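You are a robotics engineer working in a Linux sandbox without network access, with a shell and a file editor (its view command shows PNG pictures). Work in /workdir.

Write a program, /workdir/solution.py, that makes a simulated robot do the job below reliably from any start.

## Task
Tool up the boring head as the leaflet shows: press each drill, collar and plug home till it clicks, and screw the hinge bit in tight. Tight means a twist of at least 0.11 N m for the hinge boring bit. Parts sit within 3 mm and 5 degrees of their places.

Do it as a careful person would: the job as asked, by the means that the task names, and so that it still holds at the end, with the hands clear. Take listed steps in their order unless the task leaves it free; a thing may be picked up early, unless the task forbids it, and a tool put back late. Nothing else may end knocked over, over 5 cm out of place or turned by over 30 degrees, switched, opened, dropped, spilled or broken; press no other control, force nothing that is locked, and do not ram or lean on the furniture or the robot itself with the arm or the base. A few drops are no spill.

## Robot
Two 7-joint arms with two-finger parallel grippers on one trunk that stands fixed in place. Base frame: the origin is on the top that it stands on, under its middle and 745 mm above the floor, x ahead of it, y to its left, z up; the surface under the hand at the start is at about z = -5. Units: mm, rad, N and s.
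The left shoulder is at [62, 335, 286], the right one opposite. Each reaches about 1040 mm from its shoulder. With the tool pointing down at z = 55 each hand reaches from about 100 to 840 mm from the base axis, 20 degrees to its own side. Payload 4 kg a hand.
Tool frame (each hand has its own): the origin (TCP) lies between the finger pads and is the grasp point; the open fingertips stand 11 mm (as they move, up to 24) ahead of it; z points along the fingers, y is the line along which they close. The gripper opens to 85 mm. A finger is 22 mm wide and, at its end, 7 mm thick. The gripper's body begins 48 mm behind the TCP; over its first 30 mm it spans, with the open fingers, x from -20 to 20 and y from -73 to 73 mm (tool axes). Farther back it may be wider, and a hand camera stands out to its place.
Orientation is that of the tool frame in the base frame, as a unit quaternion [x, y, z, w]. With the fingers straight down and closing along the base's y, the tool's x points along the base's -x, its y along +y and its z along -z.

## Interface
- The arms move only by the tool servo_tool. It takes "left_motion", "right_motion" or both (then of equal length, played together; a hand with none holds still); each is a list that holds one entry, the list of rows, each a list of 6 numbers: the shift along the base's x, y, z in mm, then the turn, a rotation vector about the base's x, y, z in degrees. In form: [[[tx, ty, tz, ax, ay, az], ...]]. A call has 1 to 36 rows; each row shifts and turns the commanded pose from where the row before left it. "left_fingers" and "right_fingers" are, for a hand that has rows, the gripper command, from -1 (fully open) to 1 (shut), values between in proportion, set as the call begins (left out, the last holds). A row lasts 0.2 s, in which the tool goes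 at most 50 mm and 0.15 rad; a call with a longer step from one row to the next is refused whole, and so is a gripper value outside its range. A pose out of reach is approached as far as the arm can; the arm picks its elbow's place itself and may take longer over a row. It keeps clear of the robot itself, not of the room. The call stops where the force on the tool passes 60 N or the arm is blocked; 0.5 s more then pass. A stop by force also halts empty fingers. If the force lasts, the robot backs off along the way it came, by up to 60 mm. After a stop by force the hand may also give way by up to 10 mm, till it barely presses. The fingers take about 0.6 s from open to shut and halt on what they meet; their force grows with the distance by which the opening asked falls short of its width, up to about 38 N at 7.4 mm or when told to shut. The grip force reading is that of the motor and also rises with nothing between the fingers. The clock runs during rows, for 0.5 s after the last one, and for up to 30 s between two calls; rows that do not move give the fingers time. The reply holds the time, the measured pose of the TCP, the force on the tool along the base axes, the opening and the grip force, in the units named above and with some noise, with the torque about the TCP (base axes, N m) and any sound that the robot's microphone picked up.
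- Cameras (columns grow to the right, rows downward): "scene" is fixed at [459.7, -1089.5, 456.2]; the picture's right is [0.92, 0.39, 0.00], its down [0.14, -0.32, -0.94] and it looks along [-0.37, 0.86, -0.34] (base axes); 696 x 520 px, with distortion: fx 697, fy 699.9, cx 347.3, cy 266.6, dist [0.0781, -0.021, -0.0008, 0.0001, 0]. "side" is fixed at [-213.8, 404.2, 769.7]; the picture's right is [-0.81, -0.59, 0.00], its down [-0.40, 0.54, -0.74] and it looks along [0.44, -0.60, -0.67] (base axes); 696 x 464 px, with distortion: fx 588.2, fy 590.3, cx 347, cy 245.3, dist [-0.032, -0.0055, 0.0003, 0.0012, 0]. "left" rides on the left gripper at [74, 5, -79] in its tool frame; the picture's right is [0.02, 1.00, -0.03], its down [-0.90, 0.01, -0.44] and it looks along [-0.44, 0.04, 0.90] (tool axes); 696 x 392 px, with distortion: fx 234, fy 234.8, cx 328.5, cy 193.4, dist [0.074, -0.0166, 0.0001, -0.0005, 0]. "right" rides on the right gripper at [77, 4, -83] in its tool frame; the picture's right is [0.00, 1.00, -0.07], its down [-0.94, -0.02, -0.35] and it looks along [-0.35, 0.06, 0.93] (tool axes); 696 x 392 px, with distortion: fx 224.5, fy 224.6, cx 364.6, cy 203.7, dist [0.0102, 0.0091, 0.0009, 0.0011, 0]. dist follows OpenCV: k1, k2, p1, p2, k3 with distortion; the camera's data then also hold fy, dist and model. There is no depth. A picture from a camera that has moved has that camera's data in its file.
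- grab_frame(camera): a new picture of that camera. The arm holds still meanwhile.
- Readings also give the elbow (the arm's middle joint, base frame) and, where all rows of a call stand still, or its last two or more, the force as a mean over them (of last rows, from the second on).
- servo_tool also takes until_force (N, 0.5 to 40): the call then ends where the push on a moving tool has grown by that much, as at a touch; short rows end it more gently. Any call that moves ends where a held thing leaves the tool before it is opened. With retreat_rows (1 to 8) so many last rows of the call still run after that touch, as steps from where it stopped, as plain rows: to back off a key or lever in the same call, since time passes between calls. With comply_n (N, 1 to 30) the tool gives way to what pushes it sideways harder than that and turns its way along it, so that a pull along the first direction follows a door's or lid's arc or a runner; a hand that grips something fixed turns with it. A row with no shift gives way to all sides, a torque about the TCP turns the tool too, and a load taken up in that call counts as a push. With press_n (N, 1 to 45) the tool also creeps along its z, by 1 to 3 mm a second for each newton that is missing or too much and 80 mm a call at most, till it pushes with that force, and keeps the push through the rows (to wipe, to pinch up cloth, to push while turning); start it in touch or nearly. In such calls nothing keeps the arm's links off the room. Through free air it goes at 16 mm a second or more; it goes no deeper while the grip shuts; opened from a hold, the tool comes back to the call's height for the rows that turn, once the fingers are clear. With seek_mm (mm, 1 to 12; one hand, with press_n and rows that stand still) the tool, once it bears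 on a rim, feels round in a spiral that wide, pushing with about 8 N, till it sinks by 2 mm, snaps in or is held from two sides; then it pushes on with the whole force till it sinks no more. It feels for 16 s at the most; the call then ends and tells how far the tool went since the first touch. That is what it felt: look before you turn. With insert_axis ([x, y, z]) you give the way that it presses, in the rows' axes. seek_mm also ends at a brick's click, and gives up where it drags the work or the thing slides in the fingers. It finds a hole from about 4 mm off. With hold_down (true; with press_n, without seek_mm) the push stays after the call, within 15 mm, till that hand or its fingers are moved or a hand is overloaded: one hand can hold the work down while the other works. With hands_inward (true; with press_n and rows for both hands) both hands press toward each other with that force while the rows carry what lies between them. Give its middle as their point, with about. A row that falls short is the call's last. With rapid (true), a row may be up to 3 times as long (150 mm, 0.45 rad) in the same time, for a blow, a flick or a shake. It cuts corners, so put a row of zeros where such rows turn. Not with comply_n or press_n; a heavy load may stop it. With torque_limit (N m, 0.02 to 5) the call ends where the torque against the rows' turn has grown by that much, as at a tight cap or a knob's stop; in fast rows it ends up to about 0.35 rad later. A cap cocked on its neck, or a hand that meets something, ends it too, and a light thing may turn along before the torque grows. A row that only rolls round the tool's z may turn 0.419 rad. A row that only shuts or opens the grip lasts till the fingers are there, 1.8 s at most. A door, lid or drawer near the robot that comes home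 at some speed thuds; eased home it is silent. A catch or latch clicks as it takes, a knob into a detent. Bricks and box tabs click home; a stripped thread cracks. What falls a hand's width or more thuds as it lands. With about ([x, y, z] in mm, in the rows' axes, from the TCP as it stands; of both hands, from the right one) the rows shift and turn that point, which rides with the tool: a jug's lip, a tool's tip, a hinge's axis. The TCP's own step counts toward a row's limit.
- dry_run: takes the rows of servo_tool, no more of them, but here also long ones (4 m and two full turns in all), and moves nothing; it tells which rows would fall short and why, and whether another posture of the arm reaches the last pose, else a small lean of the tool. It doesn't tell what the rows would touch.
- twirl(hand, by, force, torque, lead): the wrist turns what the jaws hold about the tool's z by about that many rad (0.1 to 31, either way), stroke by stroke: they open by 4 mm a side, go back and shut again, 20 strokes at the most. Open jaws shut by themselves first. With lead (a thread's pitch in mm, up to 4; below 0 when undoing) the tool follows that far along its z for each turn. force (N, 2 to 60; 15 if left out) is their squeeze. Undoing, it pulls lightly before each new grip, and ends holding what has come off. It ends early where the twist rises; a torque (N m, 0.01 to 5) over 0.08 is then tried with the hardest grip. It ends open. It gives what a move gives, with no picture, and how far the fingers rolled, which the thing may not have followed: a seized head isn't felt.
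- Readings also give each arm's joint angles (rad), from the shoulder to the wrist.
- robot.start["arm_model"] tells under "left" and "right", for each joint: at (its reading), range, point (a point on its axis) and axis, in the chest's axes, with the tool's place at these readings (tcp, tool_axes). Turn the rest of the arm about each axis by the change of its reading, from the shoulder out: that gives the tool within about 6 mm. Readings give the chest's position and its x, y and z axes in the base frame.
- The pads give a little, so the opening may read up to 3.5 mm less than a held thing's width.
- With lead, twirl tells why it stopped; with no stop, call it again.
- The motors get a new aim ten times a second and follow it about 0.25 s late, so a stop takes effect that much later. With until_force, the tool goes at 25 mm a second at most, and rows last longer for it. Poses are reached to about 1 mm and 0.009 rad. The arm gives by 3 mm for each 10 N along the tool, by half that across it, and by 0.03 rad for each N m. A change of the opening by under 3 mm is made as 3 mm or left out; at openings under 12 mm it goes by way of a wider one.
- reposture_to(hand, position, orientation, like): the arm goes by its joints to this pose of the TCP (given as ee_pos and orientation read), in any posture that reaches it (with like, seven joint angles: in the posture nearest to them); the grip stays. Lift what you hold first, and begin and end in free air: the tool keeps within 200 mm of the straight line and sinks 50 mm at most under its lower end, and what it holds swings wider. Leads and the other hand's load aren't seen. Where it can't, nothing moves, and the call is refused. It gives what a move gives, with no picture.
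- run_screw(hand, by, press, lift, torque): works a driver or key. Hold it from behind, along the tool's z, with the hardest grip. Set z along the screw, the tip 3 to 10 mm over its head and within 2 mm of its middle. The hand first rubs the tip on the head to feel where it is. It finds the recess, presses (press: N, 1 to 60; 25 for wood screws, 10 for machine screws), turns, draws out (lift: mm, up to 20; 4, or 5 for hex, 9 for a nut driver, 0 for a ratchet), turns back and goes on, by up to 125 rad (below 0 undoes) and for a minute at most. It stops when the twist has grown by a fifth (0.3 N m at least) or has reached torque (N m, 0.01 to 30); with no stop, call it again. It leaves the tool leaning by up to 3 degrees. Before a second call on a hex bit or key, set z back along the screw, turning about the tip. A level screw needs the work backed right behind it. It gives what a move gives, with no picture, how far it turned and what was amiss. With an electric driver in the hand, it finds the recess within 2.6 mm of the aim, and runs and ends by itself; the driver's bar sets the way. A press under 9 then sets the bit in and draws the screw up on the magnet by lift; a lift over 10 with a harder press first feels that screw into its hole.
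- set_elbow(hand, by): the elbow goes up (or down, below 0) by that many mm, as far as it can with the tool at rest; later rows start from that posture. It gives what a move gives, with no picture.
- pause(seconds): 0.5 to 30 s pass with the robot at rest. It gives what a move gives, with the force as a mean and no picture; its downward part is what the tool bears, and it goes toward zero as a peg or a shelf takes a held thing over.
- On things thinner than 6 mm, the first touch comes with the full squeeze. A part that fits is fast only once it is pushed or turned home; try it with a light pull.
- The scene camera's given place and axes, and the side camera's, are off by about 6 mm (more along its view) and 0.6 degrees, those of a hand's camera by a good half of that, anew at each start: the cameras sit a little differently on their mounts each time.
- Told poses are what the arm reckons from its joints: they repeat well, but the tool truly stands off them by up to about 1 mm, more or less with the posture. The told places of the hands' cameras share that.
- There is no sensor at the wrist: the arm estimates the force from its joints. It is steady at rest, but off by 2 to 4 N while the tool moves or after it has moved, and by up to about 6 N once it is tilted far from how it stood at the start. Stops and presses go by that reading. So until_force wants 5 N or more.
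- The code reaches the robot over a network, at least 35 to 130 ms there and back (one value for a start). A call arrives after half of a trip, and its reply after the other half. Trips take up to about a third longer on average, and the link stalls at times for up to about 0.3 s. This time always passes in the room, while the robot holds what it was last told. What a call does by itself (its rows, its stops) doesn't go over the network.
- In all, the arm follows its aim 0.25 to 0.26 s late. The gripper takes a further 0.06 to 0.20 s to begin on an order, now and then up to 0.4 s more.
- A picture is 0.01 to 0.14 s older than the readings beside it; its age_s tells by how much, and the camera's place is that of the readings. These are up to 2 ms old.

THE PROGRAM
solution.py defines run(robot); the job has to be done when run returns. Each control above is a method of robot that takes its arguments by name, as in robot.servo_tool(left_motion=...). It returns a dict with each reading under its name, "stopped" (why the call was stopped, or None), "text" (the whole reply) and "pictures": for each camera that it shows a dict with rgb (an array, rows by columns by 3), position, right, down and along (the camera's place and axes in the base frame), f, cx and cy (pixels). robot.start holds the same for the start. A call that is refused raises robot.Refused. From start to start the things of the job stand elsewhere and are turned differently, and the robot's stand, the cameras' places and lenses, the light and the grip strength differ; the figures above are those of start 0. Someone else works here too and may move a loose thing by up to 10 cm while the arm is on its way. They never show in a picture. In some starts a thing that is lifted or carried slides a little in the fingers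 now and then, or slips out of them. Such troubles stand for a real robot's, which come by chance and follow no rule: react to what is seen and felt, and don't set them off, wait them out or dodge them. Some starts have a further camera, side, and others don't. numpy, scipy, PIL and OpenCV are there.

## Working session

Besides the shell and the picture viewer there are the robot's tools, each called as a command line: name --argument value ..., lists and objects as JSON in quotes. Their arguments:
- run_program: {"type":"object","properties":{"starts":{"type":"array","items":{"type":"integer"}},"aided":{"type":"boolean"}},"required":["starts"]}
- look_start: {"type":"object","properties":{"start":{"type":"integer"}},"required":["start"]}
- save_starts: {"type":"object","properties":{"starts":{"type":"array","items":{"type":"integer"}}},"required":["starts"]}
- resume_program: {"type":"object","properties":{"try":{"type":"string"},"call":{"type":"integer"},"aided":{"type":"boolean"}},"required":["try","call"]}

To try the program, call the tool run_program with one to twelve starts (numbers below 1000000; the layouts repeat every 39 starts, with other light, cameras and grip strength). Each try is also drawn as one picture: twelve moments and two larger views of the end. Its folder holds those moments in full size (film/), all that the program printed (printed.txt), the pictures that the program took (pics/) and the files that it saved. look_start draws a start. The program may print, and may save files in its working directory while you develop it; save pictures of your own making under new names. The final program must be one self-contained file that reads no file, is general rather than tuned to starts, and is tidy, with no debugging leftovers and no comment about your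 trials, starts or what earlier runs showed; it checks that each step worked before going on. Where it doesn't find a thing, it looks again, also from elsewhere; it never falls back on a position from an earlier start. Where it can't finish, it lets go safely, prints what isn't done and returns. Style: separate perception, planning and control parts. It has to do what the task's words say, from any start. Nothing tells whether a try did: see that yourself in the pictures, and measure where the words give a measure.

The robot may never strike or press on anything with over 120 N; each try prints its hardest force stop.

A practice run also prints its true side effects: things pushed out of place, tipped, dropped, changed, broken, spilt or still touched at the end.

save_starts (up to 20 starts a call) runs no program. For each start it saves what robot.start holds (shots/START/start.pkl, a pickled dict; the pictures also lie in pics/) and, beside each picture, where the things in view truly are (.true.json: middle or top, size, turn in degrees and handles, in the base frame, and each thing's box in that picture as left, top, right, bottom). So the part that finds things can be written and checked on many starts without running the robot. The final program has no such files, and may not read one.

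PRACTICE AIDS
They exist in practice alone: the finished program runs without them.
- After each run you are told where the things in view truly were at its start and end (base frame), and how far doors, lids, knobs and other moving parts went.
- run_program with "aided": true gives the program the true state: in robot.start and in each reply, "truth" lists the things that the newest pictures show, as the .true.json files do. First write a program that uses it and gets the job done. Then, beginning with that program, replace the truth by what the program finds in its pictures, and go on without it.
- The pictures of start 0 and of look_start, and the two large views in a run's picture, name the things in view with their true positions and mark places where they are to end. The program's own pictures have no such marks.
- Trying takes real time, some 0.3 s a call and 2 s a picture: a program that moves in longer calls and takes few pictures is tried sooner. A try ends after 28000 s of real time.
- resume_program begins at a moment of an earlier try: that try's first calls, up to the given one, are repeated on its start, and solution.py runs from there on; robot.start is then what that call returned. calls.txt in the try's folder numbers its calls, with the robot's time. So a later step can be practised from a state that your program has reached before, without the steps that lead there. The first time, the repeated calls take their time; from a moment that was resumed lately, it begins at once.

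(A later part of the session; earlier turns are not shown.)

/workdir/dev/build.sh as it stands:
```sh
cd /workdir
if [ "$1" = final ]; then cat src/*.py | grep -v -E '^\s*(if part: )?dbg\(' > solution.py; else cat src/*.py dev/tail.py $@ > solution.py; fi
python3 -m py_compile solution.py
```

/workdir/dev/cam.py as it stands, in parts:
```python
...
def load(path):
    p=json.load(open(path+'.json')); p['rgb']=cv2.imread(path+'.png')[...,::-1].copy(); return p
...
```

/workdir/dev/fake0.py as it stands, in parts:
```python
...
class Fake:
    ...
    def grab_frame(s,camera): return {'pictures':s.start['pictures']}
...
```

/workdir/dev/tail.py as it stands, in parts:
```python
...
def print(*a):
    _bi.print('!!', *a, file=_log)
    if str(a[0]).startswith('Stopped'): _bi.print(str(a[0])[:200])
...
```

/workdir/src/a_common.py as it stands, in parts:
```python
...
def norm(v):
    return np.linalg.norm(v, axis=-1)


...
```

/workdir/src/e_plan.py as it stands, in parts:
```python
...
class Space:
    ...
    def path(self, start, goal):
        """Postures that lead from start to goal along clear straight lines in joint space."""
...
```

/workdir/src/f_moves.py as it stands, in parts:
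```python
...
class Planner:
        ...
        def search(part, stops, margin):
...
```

run_program --starts '[3908,41207,90310,152844,270019,318276,404551,563902,611437,742068,859125,930773]'

```text
start 3908: the program ran to its end; ended at 1065 s after 577 calls; force stops 0; side effects: none; picture: runs/035_start3908/film.png
truly, at the start (base frame, mm): thin black drill middle [257.0, -555.0, 46.0], turned -81.0 degrees; thin orange drill middle [265.0, -609.0, 46.0], turned -81.0 degrees; thin black drill middle [218.0, 97.0, 46.0], turned -81.0 degrees; thin orange drill middle [311.0, -492.0, 46.0], turned -81.0 degrees; thin black drill middle [210.0, 150.0, 46.0], turned -81.0 degrees; thick black drill middle [164.0, 33.0, 46.0], turned -81.0 degrees; thick orange drill middle [147.0, 141.0, 46.0], turned -81.0 degrees; countersink collar middle [311.0, -560.0, 34.0], turned -143.0 degrees; countersink collar middle [305.0, -608.0, 34.0], turned 145.0 degrees; blanking plug middle [312.0, 99.0, 9.0], turned -166.0 degrees; blanking plug middle [363.0, -512.0, 9.0], turned 65.0 degrees; hinge boring bit middle [124.0, -197.0, 12.0], turned 143.0 degrees; boring head leaflet middle [455.0, -199.0, 125.0], turned -70.0 degrees
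truly, at the end (base frame, mm): thin black drill middle [229.0, -207.0, 111.0], turned -36.0 degrees; thin orange drill middle [234.0, -238.0, 111.0], turned -141.0 degrees; thin black drill middle [219.0, -144.0, 111.0], turned -81.0 degrees; thin orange drill middle [224.0, -175.0, 111.0], turned -36.0 degrees; thin black drill middle [239.0, -269.0, 111.0], turned 24.0 degrees; thick black drill middle [209.0, -82.0, 111.0], turned -81.0 degrees; thick orange drill middle [244.0, -300.0, 111.0], turned 54.0 degrees; countersink collar middle [209.0, -82.0, 122.0], turned -112.0 degrees; countersink collar middle [244.0, -300.0, 122.0], turned 130.0 degrees; blanking plug middle [214.0, -113.0, 92.0], turned -51.0 degrees; blanking plug middle [249.0, -331.0, 92.0], turned -39.0 degrees; hinge boring bit middle [257.0, -382.0, 106.0], turned 143.0 degrees

start 41207: the program ran to its end; ended at 996 s after 540 calls; force stops 0; side effects: none; picture: runs/035_start41207/film.png
truly, at the start (base frame, mm): thin black drill middle [304.0, -578.0, 40.0], turned -81.0 degrees; thin orange drill middle [186.0, 168.0, 40.0], turned -81.0 degrees; thin black drill middle [255.0, 125.0, 40.0], turned -81.0 degrees; thin orange drill middle [348.0, -465.0, 40.0], turned -81.0 degrees; thin black drill middle [203.0, 64.0, 40.0], turned -81.0 degrees; thick black drill middle [295.0, -526.0, 40.0], turned -81.0 degrees; thick orange drill middle [247.0, 177.0, 40.0], turned -81.0 degrees; countersink collar middle [281.0, -494.0, 28.0], turned -152.0 degrees; countersink collar middle [366.0, -509.0, 28.0], turned -97.0 degrees; blanking plug middle [306.0, 243.0, 4.0], turned -4.0 degrees; blanking plug middle [415.0, -500.0, 4.0], turned 104.0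 degrees; hinge boring bit middle [100.0, 188.0, 7.0], turned 130.0 degrees; boring head leaflet middle [552.0, -260.0, 136.0], turned -82.0 degrees
truly, at the end (base frame, mm): thin black drill middle [276.0, -239.0, 103.0], turned -66.0 degrees; thin orange drill middle [262.0, -148.0, 103.0], turned -66.0 degrees; thin black drill middle [267.0, -179.0, 103.0], turned -81.0 degrees; thin orange drill middle [271.0, -209.0, 103.0], turned -66.0 degrees; thin black drill middle [257.0, -118.0, 103.0], turned -96.0 degrees; thick black drill middle [248.0, -58.0, 103.0], turned -81.0 degrees; thick orange drill middle [281.0, -269.0, 103.0], turned -81.0 degrees; countersink collar middle [248.0, -58.0, 113.0], turned -137.0 degrees; countersink collar middle [281.0, -269.0, 113.0], turned -82.0 degrees; blanking plug middle [252.0, -88.0, 84.0], turned 141.0 degrees; blanking plug middle [286.0, -300.0, 84.0], turned -73.0 degrees; hinge boring bit middle [293.0, -349.0, 97.0], turned -14.0 degrees

start 90310: the program ran to its end; ended at 1179 s after 638 calls; force stops 0; side effects: none; picture: runs/035_start90310/film.png
truly, at the start (base frame, mm): thin black drill middle [152.0, -647.0, 38.0], turned -90.0 degrees; thin orange drill middle [152.0, 3.0, 38.0], turned -90.0 degrees; thin black drill middle [216.0, -537.0, 38.0], turned -90.0 degrees; thin orange drill middle [152.0, -592.0, 38.0], turned -90.0 degrees; thin black drill middle [152.0, 113.0, 38.0], turned -90.0 degrees; thick black drill middle [216.0, 58.0, 38.0], turned -90.0 degrees; thick orange drill middle [216.0, 113.0, 38.0], turned -90.0 degrees; countersink collar middle [194.0, -583.0, 27.0], turned -35.0 degrees; countersink collar middle [188.0, -641.0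, 27.0], turned 170.0 degrees; blanking plug middle [103.0, 54.0, 5.0], turned 58.0 degrees; blanking plug middle [309.0, -450.0, 1.0], turned -131.0 degrees; hinge boring bit middle [254.0, -159.0, 4.0], turned 154.0 degrees; boring head leaflet middle [512.0, -200.0, 131.0], turned -93.0 degrees
truly, at the end (base frame, mm): thin black drill middle [179.0, -307.0, 105.0], turned -165.0 degrees; thin orange drill middle [179.0, -211.0, 105.0], turned -90.0 degrees; thin black drill middle [179.0, -243.0, 105.0], turned -15.0 degrees; thin orange drill middle [179.0, -275.0, 105.0], turned 0.0 degrees; thin black drill middle [179.0, -179.0, 105.0], turned -90.0 degrees; thick black drill middle [179.0, -115.0, 105.0], turned -90.0 degrees; thick orange drill middle [179.0, -339.0, 105.0], turned -105.0 degrees; countersink collar middle [179.0, -115.0, 115.0], turned -34.0 degrees; countersink collar middle [179.0, -339.0, 115.0], turned -176.0 degrees; blanking plug middle [179.0, -147.0, 85.0], turned 0.0 degrees; blanking plug middle [179.0, -371.0, 85.0], turned 157.0 degrees; hinge boring bit middle [179.0, -423.0, 99.0], turned -3.0 degrees
the plug is not where it was

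start 152844: the program ran to its end; ended at 969 s after 525 calls; force stops 0; side effects: head blank2 on the floor; picture: runs/035_start152844/film.png
truly, at the start (base frame, mm): thin black drill middle [459.0, -470.0, 43.0], turned -60.0 degrees; thin orange drill middle [104.0, 136.0, 43.0], turned -60.0 degrees; thin black drill middle [486.0, -516.0, 43.0], turned -60.0 degrees; thin orange drill middle [184.0, 122.0, 43.0], turned -60.0 degrees; thin black drill middle [157.0, 45.0, 43.0], turned -60.0 degrees; thick black drill middle [157.0, 167.0, 43.0], turned -60.0 degrees; thick orange drill middle [486.0, -393.0, 43.0], turned -60.0 degrees; countersink collar middle [499.0, -441.0, 32.0], turned 100.0 degrees; countersink collar middle [457.0, -416.0, 32.0], turned 104.0 degrees; blanking plug middle [127.0, 2.0, 7.0], turned 128.0 degrees; blanking plug middle [605.0, -407.0, 7.0], turned 10.0 degrees; hinge boring bit middle [217.0, 233.0, 10.0], turned -32.0 degrees; boring head leaflet middle [502.0, 59.0, 137.0], turned -47.0 degrees
truly, at the end (base frame, mm): thin black drill middle [306.0, -157.0, 107.0], turned -45.0 degrees; thin orange drill middle [321.0, -184.0, 107.0], turned -75.0 degrees; thin black drill middle [337.0, -210.0, 107.0], turned -55.0 degrees; thin orange drill middle [290.0, -130.0, 107.0], turned -59.0 degrees; thin black drill middle [274.0, -104.0, 107.0], turned -74.0 degrees; thick black drill middle [243.0, -50.0, 107.0], turned -59.0 degrees; thick orange drill middle [352.0, -237.0, 107.0], turned -30.0 degrees; countersink collar middle [499.0, -441.0, 32.0], turned 100.0 degrees; countersink collar middle [457.0, -416.0, 32.0], turned 104.0 degrees; blanking plug middle [259.0, -77.0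, 88.0], turned -45.0 degrees; blanking plug middle [825.0, -892.0, -733.0], turned -111.0 degrees; hinge boring bit middle [217.0, 233.0, 10.0], turned -32.0 degrees
the plug is not where it was
the plug is not where it was
Stopped: the plug was not found. Not done: plug at socket 9, collar at socket 1, collar at socket 8, hinge bit at socket 10

start 270019: the program ran to its end; ended at 1214 s after 675 calls; force stops 0; side effects: head blank1 on the floor; picture: runs/035_start270019/film.png
truly, at the start (base frame, mm): thin black drill middle [275.0, -615.0, 44.0], turned -88.0 degrees; thin orange drill middle [249.0, 34.0, 44.0], turned -88.0 degrees; thin black drill middle [272.0, -562.0, 44.0], turned -88.0 degrees; thin orange drill middle [307.0, 143.0, 44.0], turned -88.0 degrees; thin black drill middle [245.0, 141.0, 44.0], turned -88.0 degrees; thick black drill middle [333.0, -506.0, 44.0], turned -88.0 degrees; thick orange drill middle [309.0, 90.0, 44.0], turned -88.0 degrees; countersink collar middle [282.0, -511.0, 32.0], turned -58.0 degrees; countersink collar middle [328.0, -587.0, 32.0], turned 167.0 degrees; blanking plug middle [203.0, -210.0, 11.0], turned -162.0 degrees; blanking plug middle [215.0, -573.0, 7.0], turned 11.0 degrees; hinge boring bit middle [373.0, -94.0, 10.0], turned 60.0 degrees; boring head leaflet middle [590.0, -92.0, 140.0], turned -80.0 degrees
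truly, at the end (base frame, mm): thin black drill middle [287.0, -275.0, 108.0], turned -73.0 degrees; thin orange drill middle [284.0, -182.0, 108.0], turned -103.0 degrees; thin black drill middle [285.0, -213.0, 108.0], turned -73.0 degrees; thin orange drill middle [286.0, -244.0, 108.0], turned -88.0 degrees; thin black drill middle [283.0, -151.0, 108.0], turned -88.0 degrees; thick black drill middle [280.0, -89.0, 108.0], turned -87.0 degrees; thick orange drill middle [289.0, -306.0, 108.0], turned -88.0 degrees; countersink collar middle [282.0, -511.0, 32.0], turned -58.0 degrees; countersink collar middle [328.0, -587.0, 32.0], turned 167.0 degrees; blanking plug middle [655.0, 544.0, -732.0], turned -60.0 degrees; blanking plug middle [281.0, -120.0, 89.0], turned 152.0 degrees; hinge boring bit middle [373.0, -94.0, 10.0], turned 60.0 degrees
the plug could not be gripped
the left arm stopped on its way: stopped (left hand): the held thing left the tool; the commanded pose is now the measured one
Stopped: the plug was not found. Not done: plug at socket 9, collar at socket 1, collar at socket 8, hinge bit at socket 10

start 318276: the program ran to its end; ended at 1276 s after 696 calls; force stops 0; side effects: none; picture: runs/035_start318276/film.png
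truly, at the start (base frame, mm): thin black drill middle [151.0, 118.0, 45.0], turned -56.0 degrees; thin orange drill middle [70.0, 129.0, 45.0], turned -56.0 degrees; thin black drill middle [122.0, 163.0, 45.0], turned -56.0 degrees; thin orange drill middle [481.0, -379.0, 45.0], turned -56.0 degrees; thin black drill middle [488.0, -503.0, 45.0], turned -56.0 degrees; thick black drill middle [458.0, -458.0, 45.0], turned -56.0 degrees; thick orange drill middle [129.0, 39.0, 45.0], turned -56.0 degrees; countersink collar middle [449.0, -410.0, 33.0], turned -158.0 degrees; countersink collar middle [491.0, -448.0, 33.0], turned -32.0 degrees; blanking plug middle [106.0, 238.0, 8.0], turned -154.0 degrees; blanking plug middle [413.0, -541.0, 8.0], turned -55.0 degrees; hinge boring bit middle [356.0, -9.0, 11.0], turned 100.0 degrees; boring head leaflet middle [639.0, -104.0, 128.0], turned -60.0 degrees
truly, at the end (base frame, mm): thin black drill middle [253.0, -101.0, 109.0], turned -131.0 degrees; thin orange drill middle [271.0, -127.0, 109.0], turned -117.0 degrees; thin black drill middle [288.0, -153.0, 109.0], turned -58.0 degrees; thin orange drill middle [305.0, -179.0, 109.0], turned -26.0 degrees; thin black drill middle [322.0, -205.0, 109.0], turned -41.0 degrees; thick black drill middle [219.0, -49.0, 109.0], turned 110.0 degrees; thick orange drill middle [339.0, -231.0, 109.0], turned -72.0 degrees; countersink collar middle [219.0, -49.0, 119.0], turned -159.0 degrees; countersink collar middle [339.0, -231.0, 119.0], turned -43.0 degrees; blanking plug middle [236.0, -75.0, 90.0], turned 78.0 degrees; blanking plug middle [357.0, -257.0, 90.0], turned -56.0 degrees; hinge boring bit middle [385.0, -299.0, 103.0], turned -62.0 degrees
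the right arm stopped on its way: stopped (right hand): the held thing left the tool; the commanded pose is now the measured one
the plug is not where it was

start 404551: the program ran to its end; ended at 1213 s after 615 calls; force stops 0; side effects: none; picture: runs/035_start404551/film.png
truly, at the start (base frame, mm): thin black drill middle [434.0, -396.0, 40.0], turned -53.0 degrees; thin orange drill middle [402.0, -352.0, 40.0], turned -53.0 degrees; thin black drill middle [-20.0, 213.0, 40.0], turned -53.0 degrees; thin orange drill middle [31.0, 252.0, 40.0], turned -53.0 degrees; thin black drill middle [420.0, -270.0, 40.0], turned -53.0 degrees; thick black drill middle [46.0, 125.0, 40.0], turned -53.0 degrees; thick orange drill middle [64.0, 208.0, 40.0], turned -53.0 degrees; countersink collar middle [449.0, -331.0, 28.0], turned -103.0 degrees; countersink collar middle [367.0, -298.0, 28.0], turned 116.0 degrees; blanking plug middle [8.0, 96.0, 3.0], turned -6.0 degrees; blanking plug middle [536.0, -382.0, 3.0], turned -132.0 degrees; hinge boring bit middle [-61.0, 245.0, 16.0], turned 138.0 degrees; boring head leaflet middle [380.0, 122.0, 121.0], turned -52.0 degrees
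truly, at the end (base frame, mm): thin black drill middle [253.0, -107.0, 106.0], turned -39.0 degrees; thin orange drill middle [234.0, -81.0, 106.0], turned -68.0 degrees; thin black drill middle [177.0, -5.0, 106.0], turned -68.0 degrees; thin orange drill middle [196.0, -30.0, 106.0], turned -68.0 degrees; thin black drill middle [215.0, -56.0, 106.0], turned -54.0 degrees; thick black drill middle [138.0, 47.0, 106.0], turned -53.0 degrees; thick orange drill middle [272.0, -133.0, 106.0], turned -53.0 degrees; countersink collar middle [272.0, -133.0, 116.0], turned -103.0 degrees; countersink collar middle [138.0, 47.0, 116.0], turned 146.0 degrees; blanking plug middle [157.0, 21.0, 86.0], turned 128.0 degrees; blanking plug middle [291.0, -158.0, 86.0], turned 97.0 degrees; hinge boring bit middle [322.0, -200.0, 100.0], turned -55.0 degrees

start 563902: the program ran to its end; ended at 1402 s after 716 calls; force stops 0; side effects: none; picture: runs/035_start563902/film.png
truly, at the start (base frame, mm): thin black drill middle [97.0, 128.0, 40.0], turned -83.0 degrees; thin orange drill middle [190.0, -618.0, 40.0], turned -83.0 degrees; thin black drill middle [156.0, 136.0, 40.0], turned -83.0 degrees; thin orange drill middle [184.0, -567.0, 40.0], turned -83.0 degrees; thin black drill middle [162.0, 85.0, 40.0], turned -83.0 degrees; thick black drill middle [110.0, 27.0, 40.0], turned -83.0 degrees; thick orange drill middle [236.0, -509.0, 40.0], turned -83.0 degrees; countersink collar middle [233.0, -578.0, 29.0], turned 115.0 degrees; countersink collar middle [233.0, -620.0, 29.0], turned -84.0 degrees; blanking plug middle [164.0, -65.0, 15.0], turned -179.0 degrees; blanking plug middle [238.0, -207.0, 6.0], turned 99.0 degrees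; hinge boring bit middle [102.0, 192.0, 9.0], turned 128.0 degrees; boring head leaflet middle [414.0, -101.0, 124.0], turned -79.0 degrees
truly, at the end (base frame, mm): thin black drill middle [165.0, -220.0, 101.0], turned 52.0 degrees; thin orange drill middle [169.0, -249.0, 101.0], turned -8.0 degrees; thin black drill middle [173.0, -278.0, 101.0], turned 22.0 degrees; thin orange drill middle [162.0, -190.0, 101.0], turned 82.0 degrees; thin black drill middle [158.0, -161.0, 101.0], turned -68.0 degrees; thick black drill middle [151.0, -102.0, 101.0], turned -158.0 degrees; thick orange drill middle [176.0, -308.0, 101.0], turned -23.0 degrees; countersink collar middle [151.0, -102.0, 111.0], turned 118.0 degrees; countersink collar middle [176.0, -308.0, 111.0], turned -69.0 degrees; blanking plug middle [154.0, -132.0, 83.0], turned 22.0 degrees; blanking plug middle [180.0, -337.0, 83.0], turned 139.0 degrees; hinge boring bit middle [186.0, -385.0, 96.0], turned 119.0 degrees
no way was found to bring the plug to its seat
no clear way for the arm
no clear way for the arm
no clear way for the arm
no clear way for the arm
no clear way for the arm
no clear way for the arm
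the left arm stopped on its way: stopped (left hand): the held thing left the tool; the commanded pose is now the measured one
the plug is not where it was

start 611437: the program ran to its end; ended at 925 s after 515 calls; force stops 0; side effects: none; picture: runs/035_start611437/film.png
truly, at the start (base frame, mm): thin black drill middle [457.0, -412.0, 37.0], turned -52.0 degrees; thin orange drill middle [20.0, 137.0, 37.0], turned -52.0 degrees; thin black drill middle [100.0, 134.0, 37.0], turned -52.0 degrees; thin orange drill middle [472.0, -334.0, 37.0], turned -52.0 degrees; thin black drill middle [68.0, 175.0, 37.0], turned -52.0 degrees; thick black drill middle [85.0, 56.0, 37.0], turned -52.0 degrees; thick orange drill middle [489.0, -453.0, 37.0], turned -52.0 degrees; countersink collar middle [513.0, -381.0, 26.0], turned -58.0 degrees; countersink collar middle [515.0, -427.0, 26.0], turned -65.0 degrees; blanking plug middle [228.0, 16.0, 2.0], turned 39.0 degrees; blanking plug middle [331.0, -366.0, 2.0], turned -143.0 degrees; hinge boring bit middle [266.0, 81.0, 5.0], turned 65.0 degrees; boring head leaflet middle [594.0, -31.0, 130.0], turned -60.0 degrees
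truly, at the end (base frame, mm): thin black drill middle [260.0, -124.0, 100.0], turned -37.0 degrees; thin orange drill middle [242.0, -101.0, 100.0], turned -36.0 degrees; thin black drill middle [223.0, -77.0, 100.0], turned -51.0 degrees; thin orange drill middle [279.0, -148.0, 100.0], turned -38.0 degrees; thin black drill middle [298.0, -172.0, 100.0], turned -81.0 degrees; thick black drill middle [185.0, -30.0, 100.0], turned -52.0 degrees; thick orange drill middle [317.0, -195.0, 100.0], turned -21.0 degrees; countersink collar middle [185.0, -30.0, 109.0], turned -43.0 degrees; countersink collar middle [317.0, -195.0, 109.0], turned -81.0 degrees; blanking plug middle [204.0, -53.0, 81.0], turned 144.0 degrees; blanking plug middle [336.0, -219.0, 81.0], turned -65.0 degrees; hinge boring bit middle [366.0, -258.0, 94.0], turned 30.0 degrees

start 742068: the program ran to its end; ended at 1042 s after 581 calls; force stops 0; side effects: none; picture: runs/035_start742068/film.png
truly, at the start (base frame, mm): thin black drill middle [274.0, 72.0, 37.0], turned -88.0 degrees; thin orange drill middle [299.0, -525.0, 37.0], turned -88.0 degrees; thin black drill middle [358.0, -469.0, 37.0], turned -88.0 degrees; thin orange drill middle [333.0, 127.0, 37.0], turned -88.0 degrees; thin black drill middle [330.0, 180.0, 37.0], turned -88.0 degrees; thick black drill middle [269.0, 177.0, 37.0], turned -88.0 degrees; thick orange drill middle [302.0, -577.0, 37.0], turned -88.0 degrees; countersink collar middle [358.0, -533.0, 25.0], turned -153.0 degrees; countersink collar middle [339.0, -583.0, 25.0], turned 102.0 degrees; blanking plug middle [257.0, 14.0, 1.0], turned -162.0 degrees; blanking plug middle [395.0, -337.0, 1.0], turned 4.0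 degrees; hinge boring bit middle [235.0, -152.0, 4.0], turned 82.0 degrees; boring head leaflet middle [581.0, -286.0, 117.0], turned -90.0 degrees
truly, at the end (base frame, mm): thin black drill middle [307.0, -115.0, 100.0], turned -87.0 degrees; thin orange drill middle [311.0, -206.0, 100.0], turned -72.0 degrees; thin black drill middle [310.0, -176.0, 100.0], turned -72.0 degrees; thin orange drill middle [309.0, -145.0, 100.0], turned -88.0 degrees; thin black drill middle [313.0, -237.0, 100.0], turned -87.0 degrees; thick black drill middle [305.0, -53.0, 100.0], turned -57.0 degrees; thick orange drill middle [314.0, -268.0, 100.0], turned -27.0 degrees; countersink collar middle [305.0, -53.0, 110.0], turned -124.0 degrees; countersink collar middle [314.0, -268.0, 110.0], turned 102.0 degrees; blanking plug middle [306.0, -84.0, 81.0], turned 109.0 degrees; blanking plug middle [315.0, -298.0, 81.0], turned -102.0 degrees; hinge boring bit middle [317.0, -348.0, 95.0], turned -70.0 degrees
the hinge bit is not where it was

start 859125: the program ran to its end; ended at 1025 s after 586 calls; force stops 0; side effects: none; picture: runs/035_start859125/film.png
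truly, at the start (base frame, mm): thin black drill middle [286.0, -550.0, 40.0], turned -85.0 degrees; thin orange drill middle [282.0, 207.0, 40.0], turned -85.0 degrees; thin black drill middle [338.0, -440.0, 40.0], turned -85.0 degrees; thin orange drill middle [286.0, 155.0, 40.0], turned -85.0 degrees; thin black drill middle [230.0, 98.0, 40.0], turned -85.0 degrees; thick black drill middle [282.0, -498.0, 40.0], turned -85.0 degrees; thick orange drill middle [221.0, 202.0, 40.0], turned -85.0 degrees; countersink collar middle [290.0, -450.0, 29.0], turned 34.0 degrees; countersink collar middle [329.0, -537.0, 29.0], turned -23.0 degrees; blanking plug middle [259.0, 58.0, 5.0], turned 155.0 degrees; blanking plug middle [260.0, -630.0, 5.0], turned -165.0 degrees; hinge boring bit middle [386.0, 25.0, 8.0], turned 63.0 degrees; boring head leaflet middle [562.0, -183.0, 127.0], turned -83.0 degrees
truly, at the end (base frame, mm): thin black drill middle [282.0, -209.0, 103.0], turned -70.0 degrees; thin orange drill middle [280.0, -179.0, 103.0], turned -160.0 degrees; thin black drill middle [277.0, -149.0, 103.0], turned -85.0 degrees; thin orange drill middle [274.0, -118.0, 103.0], turned 155.0 degrees; thin black drill middle [272.0, -88.0, 103.0], turned -116.0 degrees; thick black drill middle [267.0, -27.0, 103.0], turned -85.0 degrees; thick orange drill middle [285.0, -240.0, 103.0], turned -175.0 degrees; countersink collar middle [267.0, -27.0, 113.0], turned 59.0 degrees; countersink collar middle [285.0, -240.0, 113.0], turned -2.0 degrees; blanking plug middle [269.0, -58.0, 84.0], turned 50.0 degrees; blanking plug middle [287.0, -270.0, 84.0], turned -85.0 degrees; hinge boring bit middle [292.0, -319.0, 98.0], turned 105.0 degrees
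the plug is not where it was

start 930773: the program ran to its end; ended at 1085 s after 577 calls; force stops 0; side effects: none; picture: runs/035_start930773/film.png
truly, at the start (base frame, mm): thin black drill middle [331.0, -540.0, 45.0], turned -81.0 degrees; thin orange drill middle [284.0, 165.0, 45.0], turned -81.0 degrees; thin black drill middle [384.0, -477.0, 45.0], turned -81.0 degrees; thin orange drill middle [339.0, -593.0, 45.0], turned -81.0 degrees; thin black drill middle [222.0, 155.0, 45.0], turned -81.0 degrees; thick black drill middle [239.0, 49.0, 45.0], turned -81.0 degrees; thick orange drill middle [292.0, 112.0, 45.0], turned -81.0 degrees; countersink collar middle [371.0, -535.0, 34.0], turned -63.0 degrees; countersink collar middle [393.0, -576.0, 34.0], turned -90.0 degrees; blanking plug middle [223.0, 216.0, 9.0], turned -9.0 degrees; blanking plug middle [221.0, -353.0, 9.0], turned -35.0 degrees; hinge boring bit middle [378.0, 97.0, 12.0], turned 157.0 degrees; boring head leaflet middle [606.0, -289.0, 131.0], turned -91.0 degrees
truly, at the end (base frame, mm): thin black drill middle [312.0, -254.0, 110.0], turned -51.0 degrees; thin orange drill middle [298.0, -161.0, 110.0], turned -66.0 degrees; thin black drill middle [303.0, -192.0, 110.0], turned -66.0 degrees; thin orange drill middle [308.0, -223.0, 110.0], turned -66.0 degrees; thin black drill middle [293.0, -130.0, 110.0], turned -66.0 degrees; thick black drill middle [283.0, -68.0, 110.0], turned -81.0 degrees; thick orange drill middle [317.0, -285.0, 110.0], turned -81.0 degrees; countersink collar middle [283.0, -68.0, 120.0], turned -33.0 degrees; countersink collar middle [317.0, -285.0, 120.0], turned -90.0 degrees; blanking plug middle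 [322.0, -316.0, 91.0], turned 114.0 degrees; blanking plug middle [288.0, -99.0, 91.0], turned -81.0 degrees; hinge boring bit middle [330.0, -366.0, 104.0], turned 72.0 degrees
reposture_to was refused: it found no way there; nothing moved
the hinge bit is not where it was
```

```bash
cd /workdir && sh dev/build.sh
```

```text
(no output)
```

run_program --starts '[152844,270019,563902]' --aided true

```text
start 152844: the program ran to its end; ended at 1062 s after 564 calls; force stops 0; side effects: none; picture: runs/036_start152844/film.png
truly, at the start (base frame, mm): thin black drill middle [459.0, -470.0, 43.0], turned -60.0 degrees; thin orange drill middle [104.0, 136.0, 43.0], turned -60.0 degrees; thin black drill middle [486.0, -516.0, 43.0], turned -60.0 degrees; thin orange drill middle [184.0, 122.0, 43.0], turned -60.0 degrees; thin black drill middle [157.0, 45.0, 43.0], turned -60.0 degrees; thick black drill middle [157.0, 167.0, 43.0], turned -60.0 degrees; thick orange drill middle [486.0, -393.0, 43.0], turned -60.0 degrees; countersink collar middle [499.0, -441.0, 32.0], turned 100.0 degrees; countersink collar middle [457.0, -416.0, 32.0], turned 104.0 degrees; blanking plug middle [127.0, 2.0, 7.0], turned 128.0 degrees; blanking plug middle [605.0, -407.0, 7.0], turned 10.0 degrees; hinge boring bit middle [217.0, 233.0, 10.0], turned -32.0 degrees; boring head leaflet middle [502.0, 59.0, 137.0], turned -47.0 degrees
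truly, at the end (base frame, mm): thin black drill middle [306.0, -157.0, 107.0], turned -44.0 degrees; thin orange drill middle [321.0, -184.0, 107.0], turned -75.0 degrees; thin black drill middle [337.0, -210.0, 107.0], turned -54.0 degrees; thin orange drill middle [290.0, -130.0, 107.0], turned -44.0 degrees; thin black drill middle [274.0, -104.0, 107.0], turned -74.0 degrees; thick black drill middle [243.0, -50.0, 107.0], turned -59.0 degrees; thick orange drill middle [352.0, -237.0, 107.0], turned -30.0 degrees; countersink collar middle [352.0, -237.0, 117.0], turned 100.0 degrees; countersink collar middle [243.0, -50.0, 117.0], turned 133.0 degrees; blanking plug middle [259.0, -77.0, 88.0], turned -31.0 degrees; blanking plug middle [368.0, -263.0, 88.0], turned -36.0 degrees; hinge boring bit middle [393.0, -307.0, 101.0], turned 157.0 degrees

start 270019: the program ran to its end; ended at 972 s after 533 calls; force stops 0; side effects: none; picture: runs/036_start270019/film.png
truly, at the start (base frame, mm): thin black drill middle [275.0, -615.0, 44.0], turned -88.0 degrees; thin orange drill middle [249.0, 34.0, 44.0], turned -88.0 degrees; thin black drill middle [272.0, -562.0, 44.0], turned -88.0 degrees; thin orange drill middle [307.0, 143.0, 44.0], turned -88.0 degrees; thin black drill middle [245.0, 141.0, 44.0], turned -88.0 degrees; thick black drill middle [333.0, -506.0, 44.0], turned -88.0 degrees; thick orange drill middle [309.0, 90.0, 44.0], turned -88.0 degrees; countersink collar middle [282.0, -511.0, 32.0], turned -58.0 degrees; countersink collar middle [328.0, -587.0, 32.0], turned 167.0 degrees; blanking plug middle [203.0, -210.0, 11.0], turned -162.0 degrees; blanking plug middle [215.0, -573.0, 7.0], turned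 11.0 degrees; hinge boring bit middle [373.0, -94.0, 10.0], turned 60.0 degrees; boring head leaflet middle [590.0, -92.0, 140.0], turned -80.0 degrees
truly, at the end (base frame, mm): thin black drill middle [287.0, -275.0, 108.0], turned -73.0 degrees; thin orange drill middle [284.0, -182.0, 108.0], turned -103.0 degrees; thin black drill middle [285.0, -213.0, 108.0], turned -73.0 degrees; thin orange drill middle [286.0, -244.0, 108.0], turned -88.0 degrees; thin black drill middle [283.0, -151.0, 108.0], turned -88.0 degrees; thick black drill middle [280.0, -89.0, 108.0], turned -88.0 degrees; thick orange drill middle [289.0, -306.0, 108.0], turned -88.0 degrees; countersink collar middle [280.0, -89.0, 118.0], turned -36.0 degrees; countersink collar middle [289.0, -306.0, 118.0], turned 176.0 degrees; blanking plug middle [281.0, -120.0, 89.0], turned -102.0 degrees; blanking plug middle [290.0, -337.0, 89.0], turned -88.0 degrees; hinge boring bit middle [292.0, -388.0, 102.0], turned -159.0 degrees

start 563902: the program ran to its end; ended at 1433 s after 760 calls; force stops 0; side effects: none; picture: runs/036_start563902/film.png
truly, at the start (base frame, mm): thin black drill middle [97.0, 128.0, 40.0], turned -83.0 degrees; thin orange drill middle [190.0, -618.0, 40.0], turned -83.0 degrees; thin black drill middle [156.0, 136.0, 40.0], turned -83.0 degrees; thin orange drill middle [184.0, -567.0, 40.0], turned -83.0 degrees; thin black drill middle [162.0, 85.0, 40.0], turned -83.0 degrees; thick black drill middle [110.0, 27.0, 40.0], turned -83.0 degrees; thick orange drill middle [236.0, -509.0, 40.0], turned -83.0 degrees; countersink collar middle [233.0, -578.0, 29.0], turned 115.0 degrees; countersink collar middle [233.0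, -620.0, 29.0], turned -84.0 degrees; blanking plug middle [164.0, -65.0, 15.0], turned -179.0 degrees; blanking plug middle [238.0, -207.0, 6.0], turned 99.0 degrees; hinge boring bit middle [102.0, 192.0, 9.0], turned 128.0 degrees; boring head leaflet middle [414.0, -101.0, 124.0], turned -79.0 degrees
truly, at the end (base frame, mm): thin black drill middle [165.0, -220.0, 101.0], turned 52.0 degrees; thin orange drill middle [169.0, -249.0, 101.0], turned -8.0 degrees; thin black drill middle [173.0, -278.0, 101.0], turned 22.0 degrees; thin orange drill middle [162.0, -190.0, 101.0], turned 82.0 degrees; thin black drill middle [158.0, -161.0, 101.0], turned -68.0 degrees; thick black drill middle [151.0, -102.0, 101.0], turned -147.0 degrees; thick orange drill middle [176.0, -308.0, 101.0], turned -23.0 degrees; countersink collar middle [151.0, -102.0, 111.0], turned 146.0 degrees; countersink collar middle [176.0, -308.0, 111.0], turned -91.0 degrees; blanking plug middle [154.0, -132.0, 83.0], turned 51.0 degrees; blanking plug middle [180.0, -337.0, 83.0], turned 98.0 degrees; hinge boring bit middle [186.0, -385.0, 96.0], turned 149.0 degrees
```

```bash
cd /workdir && cat > /tmp/c.py <<'E'
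import sys,glob,json,os,numpy as np
d=sys.argv[1];lo,hi=int(sys.argv[2]),int(sys.argv[3])
fs=[f for f in sorted(glob.glob(d+'/pics/*.png'),key=lambda f:int(os.path.basename(f).split('_')[0])) if not os.path.basename(f).startswith('000_')]
k=0;out=''
for l in open(d+'/calls.txt'):
    w=l.split();n=int(w[0])
    if w[3]=='grab_frame':
        f=fs[k];k+=1
        if lo<=n<=hi:
            j=json.load(open(f[:-4]+'.json'));out+=f" {n}@{float(w[1]):.0f}s {os.path.basename(f)[:5]} {np.round(j['position']).astype(int).tolist()}\n".replace(', ',',')
    elif lo<=n<=hi: out+=w[3][0]
print(out)
E
python3 /tmp/c.py runs/035_start152844 270 400; python3 /tmp/c.py runs/035_start270019 240 380
```

```text
rssssssssssss 283@469s 323_r [327,-156,271]
rrrss 289@481s 329_r [92,-29,180]
s 291@482s 332_r [92,-29,158]
sssssrssssssrrrrrrrrs 313@532s 355_l [129,-85,185]
s 315@533s 357_l [129,-84,162]
sssssrrrsssssrs 331@568s 375_l [260,37,192]
s 333@570s 377_l [260,37,169]
sssssrrrssssssssss 352@598s 397_l [312,-134,268]
srrrrrs 360@619s 405_r [647,-408,184]
srs 364@633s 410_r [482,-434,116]
s 366@634s 412_r [481,-434,93]
sssssrrsssssrrrs 383@669s 431_r [592,-478,195]
srs 387@674s 435_r [514,-499,270]
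rs 390@676s 438_r [514,-499,270]
rs 393@678s 441_r [514,-499,270]
rs 396@688s 444_r [595,-635,210]
rs 399@691s 447_r [591,-365,209]
r
srrrrsssssssss 254@398s 292_r [280,-228,268]
srrrrrrrs 264@425s 303_l [70,-176,71]
s 266@426s 305_l [70,-176,49]
ssssssrrrs 277@443s 317_l [301,-266,242]
rs 280@450s 320_l [203,-99,242]
rs 283@458s 323_l [136,-230,257]
rs 286@465s 326_l [141,-221,160]
rs 289@470s 330_l [220,-140,161]
rs 292@475s 333_l [261,-207,173]
rrrs 297@490s 338_l [199,-213,188]
s 299@491s 340_l [198,-213,165]
sssssrrrrrs 311@510s 354_l [409,-58,241]
rs 314@516s 357_l [346,55,257]
rs 317@525s 361_l [212,-64,241]
rs 320@533s 364_l [357,-96,219]
rs 323@537s 367_l [441,75,206]
rs 326@546s 370_l [252,26,226]
rs 329@557s 374_l [148,180,306]
rs 332@560s 377_l [376,184,306]
rs 335@564s 380_l [157,-102,305]
rs 338@567s 383_l [386,-95,306]
rrs 342@572s 387_l [168,-382,306]
rs 345@577s 390_l [398,-378,305]
rrrs 350@587s 396_r [181,-658,304]
rs 353@591s 399_r [412,-649,304]
rrrs 358@611s 404_l [404,-98,160]
rs 361@617s 407_l [403,92,160]
rs 364@622s 411_l [269,36,176]
rs 367@627s 414_l [245,-90,170]
rrrrrs 374@653s 421_r [108,-762,234]
rs 377@656s 425_r [306,-752,234]
rs 380@659s 428_r [505,-744,235]
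```

```bash
cd /workdir && python3 - <<'E'
import cv2,numpy as np,glob
a=[cv2.imread(glob.glob(f'runs/035_start152844/pics/{n}_*.png')[0]) for n in (405,412,431,435)]
b=[cv2.imread(glob.glob(f'runs/035_start270019/pics/{n}_*.png')[0]) for n in (305,340)]
ims=[cv2.resize(i[:,90:610],None,fx=0.8,fy=0.8,interpolation=cv2.INTER_AREA) for i in a+b]
cv2.imwrite('view/a.png',np.vstack([np.hstack(ims[:3]),np.hstack(ims[3:])]))
E
```

```text
(no output)
```

View /workdir/view/a.png

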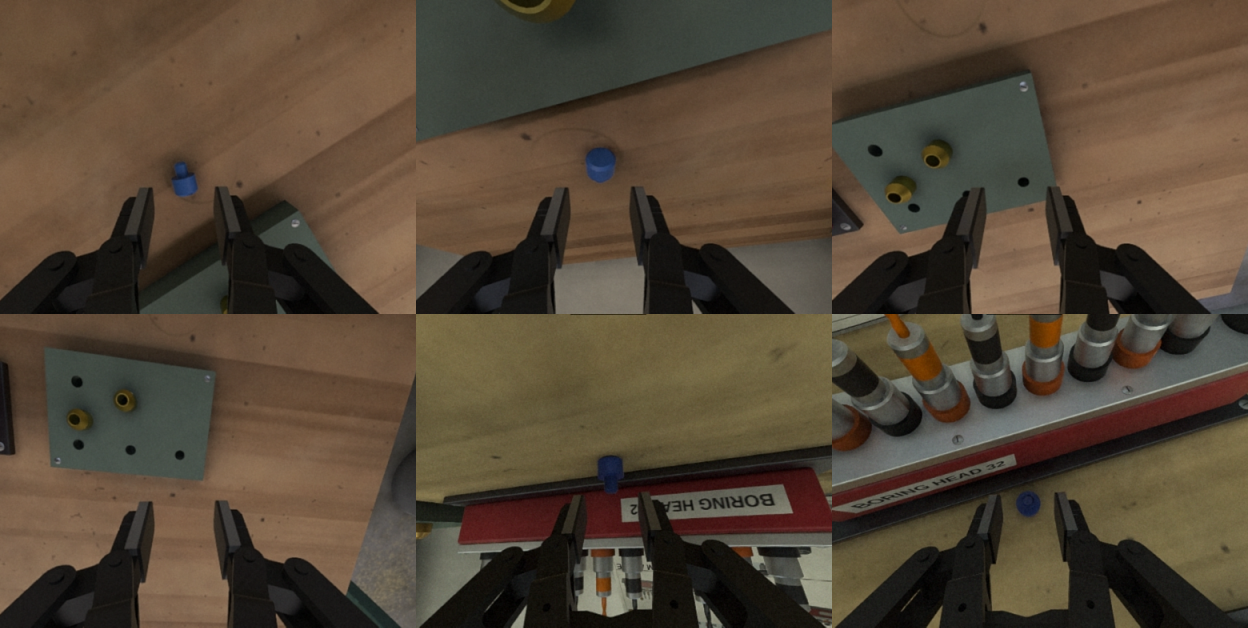

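```bash
cd /workdir && grep -n -A14 "^SECTIONS" src/c_parts.py | cut -c1-170; grep -n "STEADY" src/*.py | cut -c1-150; cat > solution.py <<'E'
import numpy as np
from scipy.spatial.transform import Rotation
def run(robot):
    s=robot.start
    h=min(('left','right'),key=lambda h:s[h+'_ee_pos'][2])
    R=Rotation.from_quat(s[h+'_orientation']).as_matrix();p=np.array(s[h+'_ee_pos'])
    print(h,p,'z',R[:,2].round(2),'y',R[:,1].round(2),'open',s[h+'_opening'],s.get('heard'))
    for k in range(2):
        r=robot.grab_frame(camera=h)
        for t in r['truth']:
            if 'plug' in t['name'] and np.linalg.norm(t['centre']-p)<150: print(t['centre'],((t['centre']-p)@R).round(),'tilt',t['tilt'],'yaw',t['yaw'])
        robot.pause(seconds=0.5)
E
```

```text
67:SECTIONS = {
68-    "thick black drill": drill_sections(4.0, "black"), "thin black drill": drill_sections(2.5, "black"),
69-    "thick orange drill": drill_sections(4.0, "orange"), "thin orange drill": drill_sections(2.5, "orange"),
70-    "plug": [(-11.5, 0, 5, 5, "blue"), (0, 14.5, 10, 10, "blue")],
71-    "collar": [(0, 11.5, 10, 10, "brass"), (11.5, 19, 10, 4.8, "brass")],
72-    "hinge bit": [(-9, 0, 4.6, 4.6, "steel"), (0, 25, 9, 9, "steel"), (25, 39.5, 17.3, 17.3, "black")]}
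73-STEADY = ("plug", "collar")
74-WARMTH = {"blue": (-9, -0.25), "black": (-0.45, 0.6), "brass": (0.4, 9), "orange": (0.6, 9)}
75-
76-
77-@dataclass(eq=False)
78-class Part:
79-    """A part with the place of its seating face and the direction of its axis."""
80-    name: str
81-    shape: Shape
src/c_parts.py:73:STEADY = ("plug", "collar")
src/c_parts.py:322:    least = 0.42 if part.upright and part.name in STEADY else 0.22
src/f_moves.py:363:    return ([Station(replace(part, p=p, axis=UP), "hole", -part.shape.foot) for p in holes if part.name not in STEADY],
src/h_job.py:338:        return self.planner(part, shunned).route(part, seat, flats if part.name in STEADY else holes, beds)
```

resume_program --try "035_start152844" --call 375 --aided true

```text
start 152844: the program ran to its end; ended at 659 s after 4 calls; force stops 0; side effects: head blank2 is still touched; picture: runs/037_start152844/film.png
truly, at the start (base frame, mm): thin black drill middle [459.0, -470.0, 43.0], turned -60.0 degrees; thin orange drill middle [104.0, 136.0, 43.0], turned -60.0 degrees; thin black drill middle [486.0, -516.0, 43.0], turned -60.0 degrees; thin orange drill middle [184.0, 122.0, 43.0], turned -60.0 degrees; thin black drill middle [157.0, 45.0, 43.0], turned -60.0 degrees; thick black drill middle [157.0, 167.0, 43.0], turned -60.0 degrees; thick orange drill middle [486.0, -393.0, 43.0], turned -60.0 degrees; countersink collar middle [499.0, -441.0, 32.0], turned 100.0 degrees; countersink collar middle [457.0, -416.0, 32.0], turned 104.0 degrees; blanking plug middle [127.0, 2.0, 7.0], turned 128.0 degrees; blanking plug middle [605.0, -407.0, 7.0], turned 10.0 degrees; hinge boring bit middle [217.0, 233.0, 10.0], turned -32.0 degrees; boring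 head leaflet middle [502.0, 59.0, 137.0], turned -47.0 degrees
truly, at the end (base frame, mm): thin black drill middle [306.0, -157.0, 107.0], turned -45.0 degrees; thin orange drill middle [321.0, -184.0, 107.0], turned -75.0 degrees; thin black drill middle [337.0, -210.0, 107.0], turned -55.0 degrees; thin orange drill middle [290.0, -130.0, 107.0], turned -59.0 degrees; thin black drill middle [274.0, -104.0, 107.0], turned -74.0 degrees; thick black drill middle [243.0, -50.0, 107.0], turned -59.0 degrees; thick orange drill middle [352.0, -237.0, 107.0], turned -30.0 degrees; countersink collar middle [499.0, -441.0, 32.0], turned 100.0 degrees; countersink collar middle [457.0, -416.0, 32.0], turned 104.0 degrees; blanking plug middle [259.0, -77.0, 88.0], turned -45.0 degrees; blanking plug middle [515.0, -503.0, 36.0], turned 158.0 degrees; hinge boring bit middle [217.0, 233.0, 10.0], turned -32.0 degrees
right [ 498.1 -506.5   57.2] z [ 0.68  0.19 -0.71] y [ 0.26 -0.96 -0.  ] open 18.7 None
[515.0, -503.0, 36.0] [-3.  1. 27.] tilt 25 yaw 158.0
[515.0, -503.0, 36.0] [-3.  1. 27.] tilt 25 yaw 158.0
```

```bash
cd /workdir && sh dev/build.sh final; python3 - <<'E'
import glob,re,numpy as np,collections
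C=collections.Counter();T=[]
for f in sorted(glob.glob('runs/02[0-9]_*/log.txt')+glob.glob('runs/03[1246]*/log.txt')):
    ev=[];n=0;slid=None
    for l in open(f):
        if l[0].isdigit():
            n=l.split()[0];m=re.search(r"'slid': (\(.*?\))",l)
            if m and 'fingers' not in l: slid=eval(m.group(1))
        if l.startswith('# MOVE'): slid=None
        if l.startswith(('# MOVE','!!','# PUT')): ev.append((n,l.strip(),slid))
    for i,(n,l,_) in enumerate(ev[:-3]):
        m=re.match(r'# MOVE (plug|collar) \w+ flat',l)
        if m and ev[i+1][1].startswith('# PUT') and 'seat' in ev[i+2][1]:
            bad='not where' in ev[i+3][1];C[m.group(1),bad]+=1
            if ev[i+1][2] and m.group(1)=='plug': T.append([*ev[i+1][2][0],ev[i+1][2][1]])
            if bad: print(f[5:-8],n,l[7:60],ev[i+1][1][12:],ev[i+1][2])
print(C);T=np.array(T);print(len(T),np.percentile(T,[0,5,50,95,100],axis=0).T)
E
grep -n -A24 "^def find_in_hand" src/c_parts.py; cat dev/inh.py
```

```text
023_start32 310 plug right flat square [-0.62  0.   -0.79] 4.2 [-0.06  0.66  1.54] ([1, 0, -1], 15)
024_start36 466 plug right flat square [ 0.8  0.  -0.6] 4.4 [ 0.18 -0.12  1.28] ([0, 1, 2], 13)
026_start121 401 plug right flat square [ 0.8  0.  -0.6] 4.8 [-0.32  0.29  0.38] None
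026_start130 314 plug left flat square [-0.62  0.   -0.79] 4.0 [-0.    0.18  2.22] None
027_start161 453 collar right flat square [-0.62  0.   -0.79] 5.1 [0.16 0.28 1.19] None
034_start231 366 plug right flat square [-0.71  0.   -0.71] 4.4 [ 0.42 -0.31  1.33] None
Counter({('plug', False): 131, ('collar', False): 8, ('plug', True): 5, ('collar', True): 1})
43 [[-2.  -1.   0.   1.   2. ]
 [-1.   0.   0.   1.   1. ]
 [-1.  -1.   0.   1.   2. ]
 [ 0.   0.   0.   7.7 15. ]]
348:def find_in_hand(view, held):
349-    """Where a part (in the tool frame) has slid to between the pads: the part itself if it shows
350-    no clear change, None if it is not seen."""
351-    down = unit(view.tool.R[2] * [-1, 0, -1])
352-    ways = np.array([down, np.cross([0, 1, 0], down), [0, 1, 0]])
353-    pads, length = np.array([0.0, 0.0, 18.0]), held.shape.top - held.shape.foot
354-    patch = Patch(view, view.tool.world(held.centre + length / 8 * down), 22 + length / 2, [])
355-
356-    def slid(xs):
357-        turns = turn(xs[:, 3:] * [0, 0.05, 0])
358-        return pads + turns @ (held.centre - pads) + xs[:, :3] @ ways, turns @ held.axis
359-
360-    def score(xs):
361-        centre, axis = slid(xs)
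362-        fit = outline_score([patch], held.shape, np.hstack([view.tool.world(centre), axis @ view.tool.R.T]))
363-        return fit - np.minimum(np.abs(xs), 8) @ [0.003, 0.012, 0.01, 0.008]
364-
365-    freedom, play = np.array([1, 1, 0.4, 0.7]), np.array([2, 1.5, 1.2, 1.0])
366-    _, unmoved = climb([patch], score, np.zeros((1, 4)), freedom, (0.6, 0), lambda xs: np.clip(xs, -play, play))
367-    seeds = [[a, b, 0, c] for a in np.arange(-6, 0.7 * length, 2) for b in (-4, 0, 4) for c in range(-10, 11, 2)]
368-    x, best = climb([patch], score, np.array(seeds), freedom, (1.5, 0.6, 0))
369-    dbg('in hand', held.name, round(unmoved, 2), round(best, 2), x)
370-    if best < max(unmoved + 0.08, 0.2):
371-        return held if unmoved > 0.2 else None
372-    (centre,), (axis,) = slid(x[None])
exec(open('/workdir/dev/lib.py').read())
rng=np.random.default_rng(0);R={}
for d in sys.argv[1:]:
    vs,H=session('runs/'+d)
    for blk in open(f'runs/{d}/log.txt').read().split('# MOVE ')[1:]:
        h=blk.split('\n')[0];m=re.search(r'view (\d+)\n# in hand',blk)
        if not m or 'firm' not in h: continue
        nm=re.match(r'[a-z ]+',h)[0].strip();ax=np.array(h[h.index('[')+1:h.index(']')].split(),float)
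        if 'drill' in nm and rng.random()<.55: continue
        hold=min(holds_for(Part(nm,Shape(SECTIONS[nm],H.scale),np.zeros(3),UP)),key=lambda x:norm(x.part.axis-ax));v=vs[int(m[1])]
        for sl,ro in((0,0),(4,0),(9,0),(2,12)):
            T=turn([0,np.radians(ro),0]);pads=18*UP;pr=replace(hold.part,p=pads+T@(hold.part.p-pads)-sl*UP,axis=T@hold.part.axis)
            f=find_in_hand(v,pr);k=(nm.split()[-1],sl,ro)
            R.setdefault(k,[]).append('=' if f is pr else '?' if f is None else '%.0f,%.0f'%tuple((f.at(f.shape.foot)-hold.part.at(f.shape.foot))[[0,2]]))
for k in sorted(R): print(*k,' '.join(R[k]))
```

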